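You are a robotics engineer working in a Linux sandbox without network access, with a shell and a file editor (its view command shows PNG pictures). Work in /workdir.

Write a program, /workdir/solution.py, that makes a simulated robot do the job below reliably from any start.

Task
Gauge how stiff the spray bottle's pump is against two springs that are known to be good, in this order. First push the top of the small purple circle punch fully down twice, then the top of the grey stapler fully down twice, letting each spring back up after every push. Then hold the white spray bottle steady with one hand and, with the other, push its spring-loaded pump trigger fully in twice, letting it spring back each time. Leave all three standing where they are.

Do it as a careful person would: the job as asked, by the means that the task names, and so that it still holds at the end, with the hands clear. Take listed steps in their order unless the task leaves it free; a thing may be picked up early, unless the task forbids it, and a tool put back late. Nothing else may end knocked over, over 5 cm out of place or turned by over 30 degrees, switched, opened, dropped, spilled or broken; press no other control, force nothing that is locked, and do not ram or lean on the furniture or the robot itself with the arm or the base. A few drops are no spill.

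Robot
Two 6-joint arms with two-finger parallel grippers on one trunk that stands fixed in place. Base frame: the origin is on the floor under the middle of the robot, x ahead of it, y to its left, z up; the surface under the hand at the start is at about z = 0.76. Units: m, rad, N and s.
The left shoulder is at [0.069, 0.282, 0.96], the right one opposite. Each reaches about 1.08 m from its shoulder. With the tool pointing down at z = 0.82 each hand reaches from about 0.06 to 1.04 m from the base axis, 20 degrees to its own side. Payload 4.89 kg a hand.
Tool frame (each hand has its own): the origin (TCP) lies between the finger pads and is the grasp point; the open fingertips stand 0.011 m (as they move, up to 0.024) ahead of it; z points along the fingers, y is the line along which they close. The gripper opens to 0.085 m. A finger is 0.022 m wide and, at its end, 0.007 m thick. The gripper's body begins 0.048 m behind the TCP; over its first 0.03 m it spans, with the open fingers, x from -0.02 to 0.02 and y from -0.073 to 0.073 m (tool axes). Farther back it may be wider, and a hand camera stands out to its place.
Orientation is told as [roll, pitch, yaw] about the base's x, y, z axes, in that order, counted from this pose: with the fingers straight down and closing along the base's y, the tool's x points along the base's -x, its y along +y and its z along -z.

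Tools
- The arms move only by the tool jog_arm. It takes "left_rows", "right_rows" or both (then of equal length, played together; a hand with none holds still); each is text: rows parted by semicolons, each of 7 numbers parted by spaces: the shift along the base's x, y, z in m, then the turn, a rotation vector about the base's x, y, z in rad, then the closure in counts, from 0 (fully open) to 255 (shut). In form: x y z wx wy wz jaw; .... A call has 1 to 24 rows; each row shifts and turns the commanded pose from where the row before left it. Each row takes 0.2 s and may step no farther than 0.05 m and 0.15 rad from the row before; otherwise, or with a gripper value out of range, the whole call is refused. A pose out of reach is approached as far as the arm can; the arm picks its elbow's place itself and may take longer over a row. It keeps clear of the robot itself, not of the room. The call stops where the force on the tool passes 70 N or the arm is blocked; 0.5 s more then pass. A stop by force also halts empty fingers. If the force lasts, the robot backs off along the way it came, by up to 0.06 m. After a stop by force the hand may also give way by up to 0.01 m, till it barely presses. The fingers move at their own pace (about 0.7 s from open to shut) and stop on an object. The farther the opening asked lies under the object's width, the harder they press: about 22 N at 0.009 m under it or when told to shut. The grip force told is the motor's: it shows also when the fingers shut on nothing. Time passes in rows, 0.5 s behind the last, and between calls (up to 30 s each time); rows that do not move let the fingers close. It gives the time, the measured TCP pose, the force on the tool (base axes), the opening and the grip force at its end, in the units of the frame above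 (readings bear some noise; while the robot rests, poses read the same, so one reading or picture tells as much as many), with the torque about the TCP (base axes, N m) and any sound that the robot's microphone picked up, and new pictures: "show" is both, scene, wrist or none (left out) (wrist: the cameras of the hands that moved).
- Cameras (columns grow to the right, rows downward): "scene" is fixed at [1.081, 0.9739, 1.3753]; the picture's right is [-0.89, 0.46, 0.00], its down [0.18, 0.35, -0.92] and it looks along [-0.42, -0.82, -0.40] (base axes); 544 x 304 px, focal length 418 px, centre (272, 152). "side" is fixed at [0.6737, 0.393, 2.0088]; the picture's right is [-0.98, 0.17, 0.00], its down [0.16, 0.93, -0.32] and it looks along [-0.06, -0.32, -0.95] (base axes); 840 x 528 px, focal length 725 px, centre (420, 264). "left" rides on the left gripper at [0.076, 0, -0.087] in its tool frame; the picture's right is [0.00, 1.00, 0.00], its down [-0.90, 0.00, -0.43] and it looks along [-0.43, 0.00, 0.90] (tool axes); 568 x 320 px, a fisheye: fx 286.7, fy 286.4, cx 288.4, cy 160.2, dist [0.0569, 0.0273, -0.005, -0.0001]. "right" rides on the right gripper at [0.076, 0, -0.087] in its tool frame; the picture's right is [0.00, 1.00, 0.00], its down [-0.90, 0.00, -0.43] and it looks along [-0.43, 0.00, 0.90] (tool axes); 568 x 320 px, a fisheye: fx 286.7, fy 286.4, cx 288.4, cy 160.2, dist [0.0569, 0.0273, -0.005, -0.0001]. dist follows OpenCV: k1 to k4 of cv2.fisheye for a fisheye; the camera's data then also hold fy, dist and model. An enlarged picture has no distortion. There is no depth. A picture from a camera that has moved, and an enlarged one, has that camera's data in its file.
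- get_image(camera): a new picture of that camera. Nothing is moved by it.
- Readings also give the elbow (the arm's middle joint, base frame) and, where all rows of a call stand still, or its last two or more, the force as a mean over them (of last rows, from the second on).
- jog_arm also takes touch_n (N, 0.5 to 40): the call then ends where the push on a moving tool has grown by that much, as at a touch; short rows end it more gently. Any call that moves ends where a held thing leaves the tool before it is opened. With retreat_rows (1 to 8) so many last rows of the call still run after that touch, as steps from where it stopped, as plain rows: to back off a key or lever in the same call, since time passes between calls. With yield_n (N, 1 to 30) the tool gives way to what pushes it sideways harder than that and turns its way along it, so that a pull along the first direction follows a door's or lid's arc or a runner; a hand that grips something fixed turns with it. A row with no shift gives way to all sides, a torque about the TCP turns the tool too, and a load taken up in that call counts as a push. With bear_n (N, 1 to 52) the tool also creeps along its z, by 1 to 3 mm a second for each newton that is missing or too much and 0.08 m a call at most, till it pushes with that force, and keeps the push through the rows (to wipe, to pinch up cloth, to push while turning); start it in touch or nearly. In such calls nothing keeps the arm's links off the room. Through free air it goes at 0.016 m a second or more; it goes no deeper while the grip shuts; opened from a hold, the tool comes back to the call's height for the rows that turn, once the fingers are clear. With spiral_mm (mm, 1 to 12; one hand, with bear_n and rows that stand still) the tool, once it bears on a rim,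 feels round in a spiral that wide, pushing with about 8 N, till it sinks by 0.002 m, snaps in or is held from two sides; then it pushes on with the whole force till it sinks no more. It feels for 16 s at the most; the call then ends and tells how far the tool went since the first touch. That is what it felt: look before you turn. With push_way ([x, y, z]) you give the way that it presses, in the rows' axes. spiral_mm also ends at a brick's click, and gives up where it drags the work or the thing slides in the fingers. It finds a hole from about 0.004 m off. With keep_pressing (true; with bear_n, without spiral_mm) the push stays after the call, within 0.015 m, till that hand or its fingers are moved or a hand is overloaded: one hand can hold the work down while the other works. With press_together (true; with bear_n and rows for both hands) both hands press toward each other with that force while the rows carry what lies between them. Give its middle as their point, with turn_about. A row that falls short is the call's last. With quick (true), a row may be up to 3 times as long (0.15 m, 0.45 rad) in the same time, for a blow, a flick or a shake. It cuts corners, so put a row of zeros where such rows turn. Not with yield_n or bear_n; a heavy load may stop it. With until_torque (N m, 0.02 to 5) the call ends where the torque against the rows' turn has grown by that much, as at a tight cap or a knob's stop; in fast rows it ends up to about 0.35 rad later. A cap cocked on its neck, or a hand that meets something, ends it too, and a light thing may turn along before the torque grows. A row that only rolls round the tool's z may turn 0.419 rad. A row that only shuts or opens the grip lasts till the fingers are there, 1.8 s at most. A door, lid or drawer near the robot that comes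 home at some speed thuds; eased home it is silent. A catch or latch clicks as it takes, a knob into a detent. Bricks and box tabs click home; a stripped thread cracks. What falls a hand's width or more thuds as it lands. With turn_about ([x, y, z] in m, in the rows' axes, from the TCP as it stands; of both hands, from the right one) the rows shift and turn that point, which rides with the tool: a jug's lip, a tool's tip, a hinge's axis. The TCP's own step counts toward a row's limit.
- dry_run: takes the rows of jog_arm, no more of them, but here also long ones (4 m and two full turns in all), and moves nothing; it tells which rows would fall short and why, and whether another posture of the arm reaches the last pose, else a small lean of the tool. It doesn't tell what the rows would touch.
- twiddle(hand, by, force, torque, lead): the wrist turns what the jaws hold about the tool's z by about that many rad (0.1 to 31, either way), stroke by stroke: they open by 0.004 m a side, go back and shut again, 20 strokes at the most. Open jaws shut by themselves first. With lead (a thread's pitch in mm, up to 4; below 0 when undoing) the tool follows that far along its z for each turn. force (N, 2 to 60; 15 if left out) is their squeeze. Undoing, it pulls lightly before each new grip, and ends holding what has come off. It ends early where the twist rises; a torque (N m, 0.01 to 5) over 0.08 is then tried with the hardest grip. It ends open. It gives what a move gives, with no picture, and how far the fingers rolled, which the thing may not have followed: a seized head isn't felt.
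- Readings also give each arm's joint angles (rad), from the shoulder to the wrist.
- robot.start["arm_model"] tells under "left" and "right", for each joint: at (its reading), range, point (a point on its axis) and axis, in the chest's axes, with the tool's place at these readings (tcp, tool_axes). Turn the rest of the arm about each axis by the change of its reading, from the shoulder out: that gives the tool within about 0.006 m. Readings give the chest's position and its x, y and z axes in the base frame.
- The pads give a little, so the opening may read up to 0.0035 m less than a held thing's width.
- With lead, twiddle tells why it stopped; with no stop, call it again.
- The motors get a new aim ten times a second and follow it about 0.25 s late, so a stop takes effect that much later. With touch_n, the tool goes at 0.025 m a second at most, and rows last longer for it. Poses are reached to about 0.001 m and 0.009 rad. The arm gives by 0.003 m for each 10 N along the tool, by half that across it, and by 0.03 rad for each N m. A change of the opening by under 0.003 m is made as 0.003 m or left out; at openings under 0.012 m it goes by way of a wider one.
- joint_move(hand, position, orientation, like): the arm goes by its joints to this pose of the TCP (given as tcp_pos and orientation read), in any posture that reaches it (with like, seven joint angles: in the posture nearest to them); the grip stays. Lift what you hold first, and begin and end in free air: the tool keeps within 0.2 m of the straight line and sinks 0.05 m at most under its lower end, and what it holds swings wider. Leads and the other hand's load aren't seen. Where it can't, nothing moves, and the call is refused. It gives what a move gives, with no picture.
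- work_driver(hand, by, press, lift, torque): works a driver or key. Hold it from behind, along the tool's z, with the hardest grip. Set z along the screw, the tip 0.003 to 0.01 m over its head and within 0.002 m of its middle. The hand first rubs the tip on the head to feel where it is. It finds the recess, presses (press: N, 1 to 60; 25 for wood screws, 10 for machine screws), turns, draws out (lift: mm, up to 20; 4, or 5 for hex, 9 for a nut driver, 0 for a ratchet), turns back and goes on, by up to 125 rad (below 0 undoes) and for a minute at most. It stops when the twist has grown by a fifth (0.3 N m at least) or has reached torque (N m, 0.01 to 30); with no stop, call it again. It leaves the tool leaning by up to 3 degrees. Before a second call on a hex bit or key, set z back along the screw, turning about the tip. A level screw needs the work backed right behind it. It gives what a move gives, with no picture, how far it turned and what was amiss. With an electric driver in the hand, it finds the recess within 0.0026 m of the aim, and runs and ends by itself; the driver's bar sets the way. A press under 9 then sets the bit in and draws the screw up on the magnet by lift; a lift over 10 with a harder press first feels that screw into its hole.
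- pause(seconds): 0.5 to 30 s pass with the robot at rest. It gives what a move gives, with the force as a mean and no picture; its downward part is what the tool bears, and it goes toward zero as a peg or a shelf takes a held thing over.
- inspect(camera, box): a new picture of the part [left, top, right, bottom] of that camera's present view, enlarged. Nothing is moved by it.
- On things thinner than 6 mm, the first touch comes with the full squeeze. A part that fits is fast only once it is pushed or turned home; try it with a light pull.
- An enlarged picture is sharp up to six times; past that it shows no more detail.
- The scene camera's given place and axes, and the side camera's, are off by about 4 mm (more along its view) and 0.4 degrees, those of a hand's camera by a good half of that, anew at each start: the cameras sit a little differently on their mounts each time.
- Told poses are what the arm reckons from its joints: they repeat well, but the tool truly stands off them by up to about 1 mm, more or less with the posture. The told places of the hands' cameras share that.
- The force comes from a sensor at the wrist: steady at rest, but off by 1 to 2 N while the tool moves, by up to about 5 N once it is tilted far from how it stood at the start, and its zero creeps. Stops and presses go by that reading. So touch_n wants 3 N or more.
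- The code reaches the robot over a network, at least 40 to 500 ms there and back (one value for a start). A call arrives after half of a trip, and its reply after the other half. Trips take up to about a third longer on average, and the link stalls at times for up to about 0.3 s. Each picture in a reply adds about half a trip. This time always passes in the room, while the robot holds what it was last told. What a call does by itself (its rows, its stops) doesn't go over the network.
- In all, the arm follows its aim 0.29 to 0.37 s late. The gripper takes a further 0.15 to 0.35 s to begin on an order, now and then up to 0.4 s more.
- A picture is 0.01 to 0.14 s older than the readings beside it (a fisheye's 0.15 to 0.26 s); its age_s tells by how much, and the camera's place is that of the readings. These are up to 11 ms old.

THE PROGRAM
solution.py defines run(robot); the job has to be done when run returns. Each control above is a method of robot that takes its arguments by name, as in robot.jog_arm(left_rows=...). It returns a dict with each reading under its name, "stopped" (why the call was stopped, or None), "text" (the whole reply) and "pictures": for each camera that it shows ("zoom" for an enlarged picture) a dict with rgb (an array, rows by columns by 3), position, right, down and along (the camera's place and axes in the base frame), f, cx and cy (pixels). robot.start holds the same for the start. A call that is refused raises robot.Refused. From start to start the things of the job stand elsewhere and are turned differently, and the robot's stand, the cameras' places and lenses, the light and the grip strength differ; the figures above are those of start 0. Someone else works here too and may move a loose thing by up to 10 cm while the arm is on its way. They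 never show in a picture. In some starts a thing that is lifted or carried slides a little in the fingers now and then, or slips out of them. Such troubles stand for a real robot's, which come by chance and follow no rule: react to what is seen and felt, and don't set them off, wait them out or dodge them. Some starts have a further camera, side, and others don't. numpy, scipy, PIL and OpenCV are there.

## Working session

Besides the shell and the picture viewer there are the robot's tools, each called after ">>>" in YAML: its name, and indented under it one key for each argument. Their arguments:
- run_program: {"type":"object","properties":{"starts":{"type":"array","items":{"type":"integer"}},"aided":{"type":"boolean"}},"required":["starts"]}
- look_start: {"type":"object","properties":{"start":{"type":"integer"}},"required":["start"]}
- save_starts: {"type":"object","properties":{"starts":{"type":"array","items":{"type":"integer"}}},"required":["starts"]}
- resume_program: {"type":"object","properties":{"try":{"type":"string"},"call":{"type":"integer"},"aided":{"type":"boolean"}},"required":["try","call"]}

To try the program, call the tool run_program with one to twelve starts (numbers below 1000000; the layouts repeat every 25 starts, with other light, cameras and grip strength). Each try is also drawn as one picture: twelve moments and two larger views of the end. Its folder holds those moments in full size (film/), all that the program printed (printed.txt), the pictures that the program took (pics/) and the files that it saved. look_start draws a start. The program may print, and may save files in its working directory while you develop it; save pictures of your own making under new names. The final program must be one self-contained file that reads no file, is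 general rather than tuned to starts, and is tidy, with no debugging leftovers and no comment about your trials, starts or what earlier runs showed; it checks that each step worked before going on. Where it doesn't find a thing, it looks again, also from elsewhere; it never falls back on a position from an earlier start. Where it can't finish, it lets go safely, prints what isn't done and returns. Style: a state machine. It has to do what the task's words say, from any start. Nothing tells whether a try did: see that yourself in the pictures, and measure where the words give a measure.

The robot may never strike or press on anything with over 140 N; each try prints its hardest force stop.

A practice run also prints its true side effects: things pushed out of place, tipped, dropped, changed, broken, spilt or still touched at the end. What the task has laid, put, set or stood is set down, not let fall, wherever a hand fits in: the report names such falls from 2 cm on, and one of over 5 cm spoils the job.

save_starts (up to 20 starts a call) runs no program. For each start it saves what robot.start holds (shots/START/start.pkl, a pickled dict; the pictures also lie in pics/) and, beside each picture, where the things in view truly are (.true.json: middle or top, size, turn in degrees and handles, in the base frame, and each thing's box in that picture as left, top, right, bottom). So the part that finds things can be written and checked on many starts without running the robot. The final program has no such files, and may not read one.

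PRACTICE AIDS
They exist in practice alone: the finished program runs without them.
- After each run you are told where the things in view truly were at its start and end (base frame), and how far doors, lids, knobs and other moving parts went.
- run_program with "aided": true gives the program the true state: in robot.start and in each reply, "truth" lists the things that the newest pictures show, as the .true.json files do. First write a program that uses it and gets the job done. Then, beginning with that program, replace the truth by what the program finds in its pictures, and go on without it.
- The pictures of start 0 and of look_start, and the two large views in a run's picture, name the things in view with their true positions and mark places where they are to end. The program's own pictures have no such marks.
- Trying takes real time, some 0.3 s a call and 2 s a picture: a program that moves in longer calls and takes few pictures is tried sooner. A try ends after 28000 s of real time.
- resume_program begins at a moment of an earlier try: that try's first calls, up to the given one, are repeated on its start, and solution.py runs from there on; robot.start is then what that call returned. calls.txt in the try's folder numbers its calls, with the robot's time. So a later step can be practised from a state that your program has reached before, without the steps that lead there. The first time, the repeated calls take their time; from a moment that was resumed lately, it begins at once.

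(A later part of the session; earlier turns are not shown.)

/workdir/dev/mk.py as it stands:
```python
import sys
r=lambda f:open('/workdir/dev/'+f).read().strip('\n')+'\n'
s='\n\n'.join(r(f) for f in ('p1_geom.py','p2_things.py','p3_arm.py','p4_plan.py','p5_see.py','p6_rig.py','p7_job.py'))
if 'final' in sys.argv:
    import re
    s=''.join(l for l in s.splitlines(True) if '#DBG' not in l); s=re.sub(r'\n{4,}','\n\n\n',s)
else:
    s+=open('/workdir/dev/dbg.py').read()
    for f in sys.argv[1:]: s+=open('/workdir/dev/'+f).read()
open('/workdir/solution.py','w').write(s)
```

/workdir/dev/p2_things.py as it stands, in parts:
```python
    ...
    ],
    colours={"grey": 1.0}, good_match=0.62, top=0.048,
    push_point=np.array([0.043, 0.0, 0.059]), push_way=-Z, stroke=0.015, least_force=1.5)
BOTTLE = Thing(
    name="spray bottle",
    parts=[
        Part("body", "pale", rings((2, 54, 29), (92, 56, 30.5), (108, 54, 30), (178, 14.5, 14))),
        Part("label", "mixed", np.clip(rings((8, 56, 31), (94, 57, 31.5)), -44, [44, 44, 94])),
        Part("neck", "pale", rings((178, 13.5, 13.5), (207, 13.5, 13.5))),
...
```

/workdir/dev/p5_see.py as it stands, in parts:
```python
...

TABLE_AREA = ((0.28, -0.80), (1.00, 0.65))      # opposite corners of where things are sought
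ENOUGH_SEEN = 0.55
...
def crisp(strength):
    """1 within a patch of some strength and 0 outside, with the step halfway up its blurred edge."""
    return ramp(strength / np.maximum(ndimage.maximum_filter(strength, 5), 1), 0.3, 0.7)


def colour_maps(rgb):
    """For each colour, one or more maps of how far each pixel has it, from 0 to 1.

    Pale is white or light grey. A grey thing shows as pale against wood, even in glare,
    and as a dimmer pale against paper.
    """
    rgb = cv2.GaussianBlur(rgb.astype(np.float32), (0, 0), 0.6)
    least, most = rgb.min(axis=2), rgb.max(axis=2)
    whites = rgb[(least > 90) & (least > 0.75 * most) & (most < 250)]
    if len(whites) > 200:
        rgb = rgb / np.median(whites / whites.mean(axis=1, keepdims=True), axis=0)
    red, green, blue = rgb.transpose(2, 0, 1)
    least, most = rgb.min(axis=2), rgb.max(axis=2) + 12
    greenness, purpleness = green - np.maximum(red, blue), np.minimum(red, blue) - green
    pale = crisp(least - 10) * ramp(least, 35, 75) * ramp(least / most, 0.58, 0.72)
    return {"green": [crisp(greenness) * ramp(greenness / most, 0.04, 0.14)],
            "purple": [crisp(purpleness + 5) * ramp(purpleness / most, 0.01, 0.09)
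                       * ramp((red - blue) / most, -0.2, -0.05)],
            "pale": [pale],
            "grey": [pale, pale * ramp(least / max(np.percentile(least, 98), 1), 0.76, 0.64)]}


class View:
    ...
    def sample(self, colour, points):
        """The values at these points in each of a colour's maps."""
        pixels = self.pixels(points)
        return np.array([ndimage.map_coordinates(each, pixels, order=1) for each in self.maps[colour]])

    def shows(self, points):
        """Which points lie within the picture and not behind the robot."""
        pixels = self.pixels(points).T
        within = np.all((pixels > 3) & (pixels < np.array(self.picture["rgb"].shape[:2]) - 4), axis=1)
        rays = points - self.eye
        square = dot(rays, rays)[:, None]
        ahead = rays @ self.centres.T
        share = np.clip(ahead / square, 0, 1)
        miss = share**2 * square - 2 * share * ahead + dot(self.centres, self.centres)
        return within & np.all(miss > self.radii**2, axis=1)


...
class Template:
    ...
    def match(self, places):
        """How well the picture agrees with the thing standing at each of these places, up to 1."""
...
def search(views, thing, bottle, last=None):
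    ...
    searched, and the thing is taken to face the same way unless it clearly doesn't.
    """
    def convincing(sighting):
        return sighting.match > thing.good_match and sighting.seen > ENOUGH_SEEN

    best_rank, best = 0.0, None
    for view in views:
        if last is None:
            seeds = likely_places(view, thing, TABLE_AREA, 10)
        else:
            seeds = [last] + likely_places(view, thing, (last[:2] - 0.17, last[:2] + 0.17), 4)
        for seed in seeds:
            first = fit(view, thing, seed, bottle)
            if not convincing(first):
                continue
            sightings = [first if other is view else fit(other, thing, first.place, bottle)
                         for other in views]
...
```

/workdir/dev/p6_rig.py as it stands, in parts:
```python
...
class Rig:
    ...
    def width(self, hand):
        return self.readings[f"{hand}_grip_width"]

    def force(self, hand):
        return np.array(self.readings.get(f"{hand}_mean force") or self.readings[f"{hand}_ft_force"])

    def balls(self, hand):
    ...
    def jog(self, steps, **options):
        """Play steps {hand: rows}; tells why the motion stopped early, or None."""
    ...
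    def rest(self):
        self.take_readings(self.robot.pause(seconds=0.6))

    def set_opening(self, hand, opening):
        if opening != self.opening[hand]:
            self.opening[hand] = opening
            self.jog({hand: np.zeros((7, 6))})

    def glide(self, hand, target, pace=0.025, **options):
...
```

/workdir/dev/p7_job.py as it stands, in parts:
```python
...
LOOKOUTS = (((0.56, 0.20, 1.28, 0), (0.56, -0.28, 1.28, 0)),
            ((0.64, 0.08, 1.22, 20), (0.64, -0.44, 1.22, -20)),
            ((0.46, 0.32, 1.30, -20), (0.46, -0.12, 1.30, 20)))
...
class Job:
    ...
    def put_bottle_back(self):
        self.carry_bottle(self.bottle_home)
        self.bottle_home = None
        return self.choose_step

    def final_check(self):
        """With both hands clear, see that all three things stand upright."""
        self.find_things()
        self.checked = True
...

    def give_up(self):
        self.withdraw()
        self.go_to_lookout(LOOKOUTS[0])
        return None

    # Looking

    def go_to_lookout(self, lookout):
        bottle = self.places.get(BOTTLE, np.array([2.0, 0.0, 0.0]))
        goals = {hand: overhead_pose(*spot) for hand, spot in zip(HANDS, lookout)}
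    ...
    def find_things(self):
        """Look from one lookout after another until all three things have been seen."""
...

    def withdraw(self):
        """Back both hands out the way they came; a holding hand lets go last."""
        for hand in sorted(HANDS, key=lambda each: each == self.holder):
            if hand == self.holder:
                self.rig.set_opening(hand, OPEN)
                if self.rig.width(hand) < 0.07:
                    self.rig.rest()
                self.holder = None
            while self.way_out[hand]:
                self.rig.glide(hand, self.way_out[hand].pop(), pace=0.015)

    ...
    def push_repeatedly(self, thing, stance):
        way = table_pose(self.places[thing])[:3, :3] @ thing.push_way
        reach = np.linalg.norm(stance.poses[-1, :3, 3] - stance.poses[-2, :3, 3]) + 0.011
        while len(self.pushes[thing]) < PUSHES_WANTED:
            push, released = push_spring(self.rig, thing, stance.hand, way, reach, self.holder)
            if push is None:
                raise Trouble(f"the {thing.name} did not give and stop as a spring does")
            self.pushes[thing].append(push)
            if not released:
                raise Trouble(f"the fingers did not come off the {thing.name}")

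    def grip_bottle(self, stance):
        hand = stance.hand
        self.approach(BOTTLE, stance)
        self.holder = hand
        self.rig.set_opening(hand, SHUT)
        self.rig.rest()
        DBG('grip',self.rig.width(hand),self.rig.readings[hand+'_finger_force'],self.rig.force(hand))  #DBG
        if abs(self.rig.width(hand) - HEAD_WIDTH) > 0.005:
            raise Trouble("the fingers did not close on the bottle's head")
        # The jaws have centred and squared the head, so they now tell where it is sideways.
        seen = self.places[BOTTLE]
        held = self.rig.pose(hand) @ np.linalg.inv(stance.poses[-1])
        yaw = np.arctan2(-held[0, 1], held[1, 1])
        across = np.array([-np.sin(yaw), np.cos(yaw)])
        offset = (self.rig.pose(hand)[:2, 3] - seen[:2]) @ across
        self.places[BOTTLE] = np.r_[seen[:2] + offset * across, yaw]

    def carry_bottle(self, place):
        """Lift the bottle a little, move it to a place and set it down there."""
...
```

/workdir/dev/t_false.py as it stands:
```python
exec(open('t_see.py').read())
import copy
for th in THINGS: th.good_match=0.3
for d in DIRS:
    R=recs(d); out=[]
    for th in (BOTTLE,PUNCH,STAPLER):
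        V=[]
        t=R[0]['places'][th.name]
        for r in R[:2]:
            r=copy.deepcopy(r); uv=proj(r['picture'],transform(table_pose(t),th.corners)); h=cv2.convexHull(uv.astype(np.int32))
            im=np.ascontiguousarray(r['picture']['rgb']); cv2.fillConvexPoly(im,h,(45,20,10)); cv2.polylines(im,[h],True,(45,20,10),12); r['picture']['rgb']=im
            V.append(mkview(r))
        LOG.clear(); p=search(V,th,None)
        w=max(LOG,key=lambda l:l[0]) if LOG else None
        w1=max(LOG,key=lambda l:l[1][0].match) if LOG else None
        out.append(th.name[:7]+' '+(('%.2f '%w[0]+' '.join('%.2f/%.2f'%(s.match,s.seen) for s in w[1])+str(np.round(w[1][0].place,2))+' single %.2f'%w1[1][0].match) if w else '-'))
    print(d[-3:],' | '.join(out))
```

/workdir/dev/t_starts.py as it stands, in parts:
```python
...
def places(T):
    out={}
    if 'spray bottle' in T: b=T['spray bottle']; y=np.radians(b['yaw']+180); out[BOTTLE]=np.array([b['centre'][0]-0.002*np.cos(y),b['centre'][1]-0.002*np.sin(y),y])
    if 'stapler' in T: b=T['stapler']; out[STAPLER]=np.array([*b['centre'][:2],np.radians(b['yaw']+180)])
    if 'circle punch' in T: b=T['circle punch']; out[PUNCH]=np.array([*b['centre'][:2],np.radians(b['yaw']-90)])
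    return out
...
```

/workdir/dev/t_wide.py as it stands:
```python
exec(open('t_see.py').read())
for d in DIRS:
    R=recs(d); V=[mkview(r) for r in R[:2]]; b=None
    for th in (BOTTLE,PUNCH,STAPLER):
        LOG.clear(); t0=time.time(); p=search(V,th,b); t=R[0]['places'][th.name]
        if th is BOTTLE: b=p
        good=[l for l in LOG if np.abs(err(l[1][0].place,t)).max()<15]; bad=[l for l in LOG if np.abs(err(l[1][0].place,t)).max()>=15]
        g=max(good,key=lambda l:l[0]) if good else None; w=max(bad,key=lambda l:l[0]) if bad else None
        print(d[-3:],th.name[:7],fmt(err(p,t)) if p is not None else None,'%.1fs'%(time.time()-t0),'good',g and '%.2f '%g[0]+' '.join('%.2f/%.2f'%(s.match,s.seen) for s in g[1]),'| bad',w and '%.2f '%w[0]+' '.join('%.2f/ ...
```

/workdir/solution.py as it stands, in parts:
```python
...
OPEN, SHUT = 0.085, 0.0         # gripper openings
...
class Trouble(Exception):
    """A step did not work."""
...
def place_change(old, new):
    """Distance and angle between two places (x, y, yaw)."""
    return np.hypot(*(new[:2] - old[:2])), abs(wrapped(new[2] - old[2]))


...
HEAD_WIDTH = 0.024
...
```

View /workdir/dev/v.png

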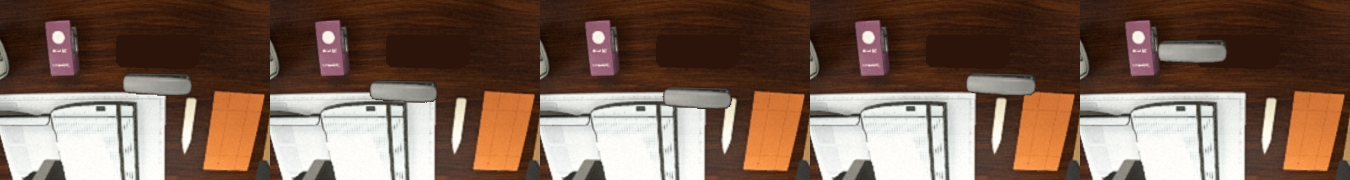

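```bash
cd /workdir/dev; sed -i 's/good_match=0.62/good_match=0.58/' p2_things.py; sed -i 's/TABLE_AREA, 10)/TABLE_AREA, 24)/' p5_see.py; export OMP_NUM_THREADS=1 OPENBLAS_NUM_THREADS=1; python3 t_wide.py > o1.txt & python3 t_paste.py; wait; cut -c1-140 o1.txt | grep stapler
```

```text
rt4   1 0.68/0.74 |   0 0.64/0.69 |   0 0.63/0.71 |   2 0.72/0.81 |   1 0.76/0.78
102   7 0.68/0.71 |   9 0.61/0.61 |  10 0.57/0.67 |   8 0.68/0.81 |   6 0.60/0.78
112   1 0.68/0.76 |   1 0.59/0.63 |   2 0.60/0.71 |   1 0.72/0.84 |   2 0.66/0.80
114   1 0.63/0.75 |   3 0.66/0.71 |   7 0.55/0.72 |   1 0.73/0.83 |   2 0.77/0.82
119   2 0.73/0.73 |   2 0.59/0.68 |   1 0.60/0.70 |   3 0.75/0.82 |   1 0.77/0.78
121   3 0.71/0.75 |   4 0.64/0.68 |   3 0.62/0.71 |   2 0.72/0.82 |   3 0.71/0.81
122   1 0.69/0.72 |   7 0.58/0.64 |   7 0.56/0.69 |   1 0.73/0.83 |   2 0.71/0.82
t15   1 0.72/0.75 |   1 0.67/0.69 |   2 0.65/0.73 |   0 0.73/0.83 |   1 0.70/0.80
t16   3 0.64/0.69 |   2 0.52/0.62 |   1 0.55/0.67 |   3 0.66/0.82 |   3 0.72/0.80
rt4 stapler (  0.4  -0.3    0.0) 2.1s good 0.78 0.79/1.00 0.78/1.00 | bad 0.71 0.78/1.00 0.63/1.00( -4.4  -0.0  173.9)
102 stapler (  1.5  -8.6   -0.6) 2.0s good 0.81 0.82/1.00 0.79/1.00 | bad 0.71 0.79/1.00 0.64/1.00( -2.6  -8.6  175.5)
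112 stapler (  0.5   1.6   -0.4) 2.1s good 0.80 0.78/1.00 0.82/1.00 | bad 0.72 0.73/1.00 0.71/1.00( -4.5   1.1  177.3)
114 stapler ( -1.6   1.1    0.0) 2.1s good 0.81 0.80/1.00 0.83/1.00 | bad 0.70 0.77/1.00 0.63/1.00( -6.4   1.1  174.8)
119 stapler (  2.0   1.4   -0.5) 2.0s good 0.79 0.80/1.00 0.79/1.00 | bad 0.71 0.74/1.00 0.67/1.00( -2.7   1.6  175.2)
121 stapler ( -2.6  -1.0    0.6) 2.0s good 0.79 0.77/1.00 0.81/1.00 | bad 0.67 0.75/1.00 0.60/1.00( -7.4  -0.6  173.9)
122 stapler ( -1.1  -1.0   -0.5) 2.0s good 0.80 0.78/1.00 0.83/1.00 | bad 0.74 0.75/1.00 0.73/1.00( -5.1  -0.6  176.5)
t15 stapler ( -0.6   0.5   -0.1) 1.9s good 0.77 0.75/1.00 0.79/1.00 | bad 0.65 0.66/1.00 0.64/1.00( -6.5   0.6  174.8)
t16 stapler (  0.0  -3.0   -0.6) 2.3s good 0.79 0.77/1.00 0.81/1.00 | bad 0.72 0.74/1.00 0.69/1.00( -3.1  -3.0  175.8)
```

```bash
cd /workdir/dev; python3 - <<'E'
s=open('p5_see.py').read()
s=s.replace('''            "pale": [pale],
            "grey": [pale, pale * ramp''','''            "pale": [pale, pale * ramp''')
s=s.replace('''    Pale is white or light grey. A grey thing shows as pale against wood, even in glare,
    and as a dimmer pale against paper.
''','''    Pale is white or light grey. Its second map leaves out the brightest whites, so that a
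    pale thing also stands out against paper.
''')
open('p5_see.py','w').write(s)
s=open('p2_things.py').read()
s=s.replace('"grey"','"pale"')
open('p2_things.py','w').write(s)
s=open('p7_job.py').read()
s=s.replace('''        self.carry_bottle(self.bottle_home)
        self.bottle_home = None
''','''        self.carry_bottle(self.bottle_home)
        self.find_things()
        shift, turn = place_change(self.bottle_home, self.places[BOTTLE])
        if shift > 0.025 or turn > 0.25:
            raise Trouble("the spray bottle is not yet back in its place")
        self.bottle_home = None
''')
s=s.replace('''            if push is None:
                raise Trouble(f"the {thing.name} did not give and stop as a spring does")
''','''            if push is None:
                raise Trouble(f"the {thing.name} did not give and stop as a spring does")
            if self.holder:
                self.check_grip()
''')
s=s.replace('''        if abs(self.rig.width(hand) - HEAD_WIDTH) > 0.005:
            raise Trouble("the fingers did not close on the bottle's head")
''','''        self.check_grip()
''')
s=s.replace('''    def grip_bottle(self, stance):
''','''    def check_grip(self):
        if abs(self.rig.width(self.holder) - HEAD_WIDTH) > 0.005:
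            raise Trouble("the fingers are not closed on the bottle's head")

    def grip_bottle(self, stance):
''')
s=s.replace('''    def give_up(self):
        self.withdraw()
        self.go_to_lookout(LOOKOUTS[0])
        return None
''','''    def give_up(self):
        """Let go and clear the hands as far as that can still be done."""
        try:
            self.withdraw()
        finally:
            self.release()
        self.go_to_lookout(LOOKOUTS[0])
        return None
''')
s=s.replace('''            if hand == self.holder:
                self.rig.set_opening(hand, OPEN)
                if self.rig.width(hand) < 0.07:
                    self.rig.rest()
                self.holder = None
''','''            if hand == self.holder:
                self.release()
''')
s=s.replace('''    def withdraw(self):
''','''    def release(self):
        if self.holder:
            self.rig.set_opening(self.holder, OPEN)
            self.holder = None

    def withdraw(self):
''')
open('p7_job.py','w').write(s)
s=open('p6_rig.py').read()
s=s.replace('''        if opening != self.opening[hand]:
            self.opening[hand] = opening
            self.jog({hand: np.zeros((7, 6))})
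''','''        """Open or shut a hand, and wait for its fingers."""
        if opening != self.opening[hand]:
            self.opening[hand] = opening
            self.jog({hand: np.zeros((7, 6))})
        if self.width(hand) < opening - 0.01:
            self.jog({hand: np.zeros((7, 6))})
        if self.width(hand) < opening - 0.01:
            raise Trouble(f"the {hand} hand does not open")
''')
open('p6_rig.py','w').write(s)
E
python3 mk.py final; awk 'length>100{print FILENAME": "FNR": "length}' ../solution.py; wc ../solution.py; export OMP_NUM_THREADS=1 OPENBLAS_NUM_THREADS=1; python3 t_false.py | cut -c1-170 > o1.txt & python3 t_wide.py | cut -c1-130 | grep -v stapler; wait; cat o1.txt
```

```text
../solution.py: 520: 101
../solution.py: 568: 103
../solution.py: 573: 102
../solution.py: 763: 101
 1206  6565 55937 ../solution.py
rt4 spray b (  2.9   0.8    1.1) 5.2s good 0.75 0.00/0.07 0.75/1.00 | bad None
rt4 circle  (  5.0   1.0   -0.5) 2.1s good 0.76 0.72/1.00 0.79/1.00 | bad None
102 spray b ( -0.1   0.1   -2.1) 5.3s good 0.72 0.71/0.43 0.73/1.00 | bad None
102 circle  ( -5.4  -0.6   -0.4) 2.3s good 0.80 0.80/1.00 0.81/1.00 | bad None
112 spray b (  1.6   1.1   -0.6) 5.3s good 0.65 0.72/1.00 0.58/1.00 | bad None
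112 circle  (  4.6  -0.1   -0.5) 2.3s good 0.78 0.78/1.00 0.78/1.00 | bad None
114 spray b ( -2.7   0.8    1.5) 5.0s good 0.60 0.59/1.00 0.62/0.80 | bad None
114 circle  (  4.2   4.0    0.0) 1.9s good 0.79 0.79/1.00 0.79/0.87 | bad None
119 spray b ( -2.2   0.3   -1.6) 4.9s good 0.69 0.50/0.25 0.69/1.00 | bad None
119 circle  ( -0.4  -1.9   -0.5) 2.1s good 0.78 0.75/1.00 0.81/1.00 | bad None
121 spray b ( -1.4   2.9   -0.2) 4.6s good 0.77 0.71/1.00 0.83/1.00 | bad None
121 circle  ( -0.0   2.0    0.1) 2.0s good 0.78 0.79/1.00 0.77/0.99 | bad None
122 spray b ( -0.3   0.6    0.0) 4.9s good 0.80 0.76/1.00 0.83/1.00 | bad None
122 circle  (  0.6   0.4   -0.4) 2.3s good 0.79 0.78/0.98 0.80/0.99 | bad 0.54 0.52/0.71 0.56/0.70( 69.0   0.4  179.9)
t15 spray b ( -6.2  -1.1   -0.2) 4.4s good 0.74 0.00/0.12 0.74/1.00 | bad None
t15 circle  (  3.0   0.9   -0.4) 2.0s good 0.76 0.72/1.00 0.79/1.00 | bad None
t16 spray b (  2.1  -3.2    0.6) 4.4s good 0.77 0.80/1.00 0.74/1.00 | bad None
t16 circle  ( -1.1   1.4    0.0) 1.9s good 0.76 0.74/1.00 0.78/0.96 | bad None
rt4 spray b - | circle  - | stapler 0.49 0.00/0.00 0.49/1.00[ 0.63 -0.77  0.3 ] single 0.64
102 spray b - | circle  0.32 0.36/0.98 0.26/0.76[ 0.95 -0.69  1.51] single 0.36 | stapler 0.54 0.00/0.00 0.54/0.79[ 0.41 -0.79  3.04] single 0.63
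112 spray b - | circle  0.37 0.39/0.47 0.37/1.00[ 0.89 -0.72  4.5 ] single 0.39 | stapler 0.55 0.44/0.69 0.67/0.62[ 1.01 -0.03  3.22] single 0.62
114 spray b - | circle  - | stapler 0.51 0.61/1.00 0.41/1.00[ 0.79 -0.49  1.58] single 0.64
119 spray b - | circle  - | stapler 0.61 0.83/0.43 0.57/1.00[ 0.94 -0.79  4.52] single 0.83
121 spray b - | circle  - | stapler 0.47 0.00/0.00 0.47/1.00[ 0.63 -0.72  0.28] single 0.64
122 spray b - | circle  0.36 0.36/0.77 0.35/1.00[ 0.9  -0.7   1.45] single 0.36 | stapler 0.48 0.54/1.00 0.42/1.00[ 0.72 -0.12  1.52] single 0.56
t15 spray b - | circle  - | stapler 0.59 0.85/0.39 0.55/1.00[ 0.94 -0.79  4.62] single 0.85
t16 spray b - | circle  0.34 0.37/0.90 0.31/0.89[ 0.97 -0.72  3.37] single 0.39 | stapler 0.50 0.00/0.00 0.50/1.00[ 0.58 -0.73  0.27] single 0.63
```

```bash
cd /workdir/dev; python3 - <<'E'
s=open('p5_see.py').read()
s=s.replace("TABLE_AREA = ((0.28, -0.80), (1.00, 0.65))      # opposite corners of where things are sought","TABLE_AREA = ((0.30, -0.72), (0.92, 0.60))      # opposite corners of the table within reach")
s=s.replace('"""1 within a patch of some strength and 0 outside, with the step halfway up its blurred edge."""','"""1 within a patch of some strength and 0 outside, with the step halfway up its edge."""')
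s=s.replace('''        return np.array([ndimage.map_coordinates(each, pixels, order=1) for each in self.maps[colour]])
''','''        return np.array([ndimage.map_coordinates(each, pixels, order=1)
                         for each in self.maps[colour]])
''')
s=s.replace('''        within = np.all((pixels > 3) & (pixels < np.array(self.picture["rgb"].shape[:2]) - 4), axis=1)
''','''        size = np.array(self.picture["rgb"].shape[:2])
        within = np.all((pixels > 3) & (pixels < size - 4), axis=1)
''')
open('p5_see.py','w').write(s)
s=open('p6_rig.py').read()
s=s.replace('''        return np.array(self.readings.get(f"{hand}_mean force") or self.readings[f"{hand}_ft_force"])
''','''        """The force on a tool, as a mean where the last call gave one."""
        return np.array(self.readings.get(f"{hand}_mean force", self.readings[f"{hand}_ft_force"]))
''')
open('p6_rig.py','w').write(s)
E
grep -n "mean" /workdir/runs/009_start200/calls.txt | head -3; python3 mk.py final; awk 'length>100{print FILENAME": "FNR": "length}' ../solution.py; python3 mk.py
cat > summ.py <<'E'
import sys,glob,re
for d in sorted(glob.glob('/workdir/runs/%s_*'%sys.argv[1])):
    L=open(d+'/log.txt').read().splitlines()
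    low={}
    for l in L:
        m=re.match(r'SEE \d+ \w+ (circle punch|stapler|spray bottle) (.*)',l)
        if m:
            ms=[(float(a),float(b)) for a,b in re.findall(r'(\d\.\d\d)/(\d\.\d\d)',l)]
            best=max([a for a,b in ms if b>.55] or [0]); low.setdefault(m[1][:3],[]).append(best if not m[2].startswith('None') else -1)
    st=[l.split()[1] for l in L if l.startswith('STATE')]
    print(d.split('_')[-1],'rec',st.count('recover'),{k:min(v) for k,v in low.items()},'|',' '.join(re.sub(r' q=\[.*?\]','',l) for l in L if l.startswith(('hold ','top'))).replace('top ','').replace('  ',' '),'|',[l for l in L if l.startswith('!') and 'heard' not in l][:2], 'clicks',sum('click' in l for l in L))
E
```

```text
(no output)
```

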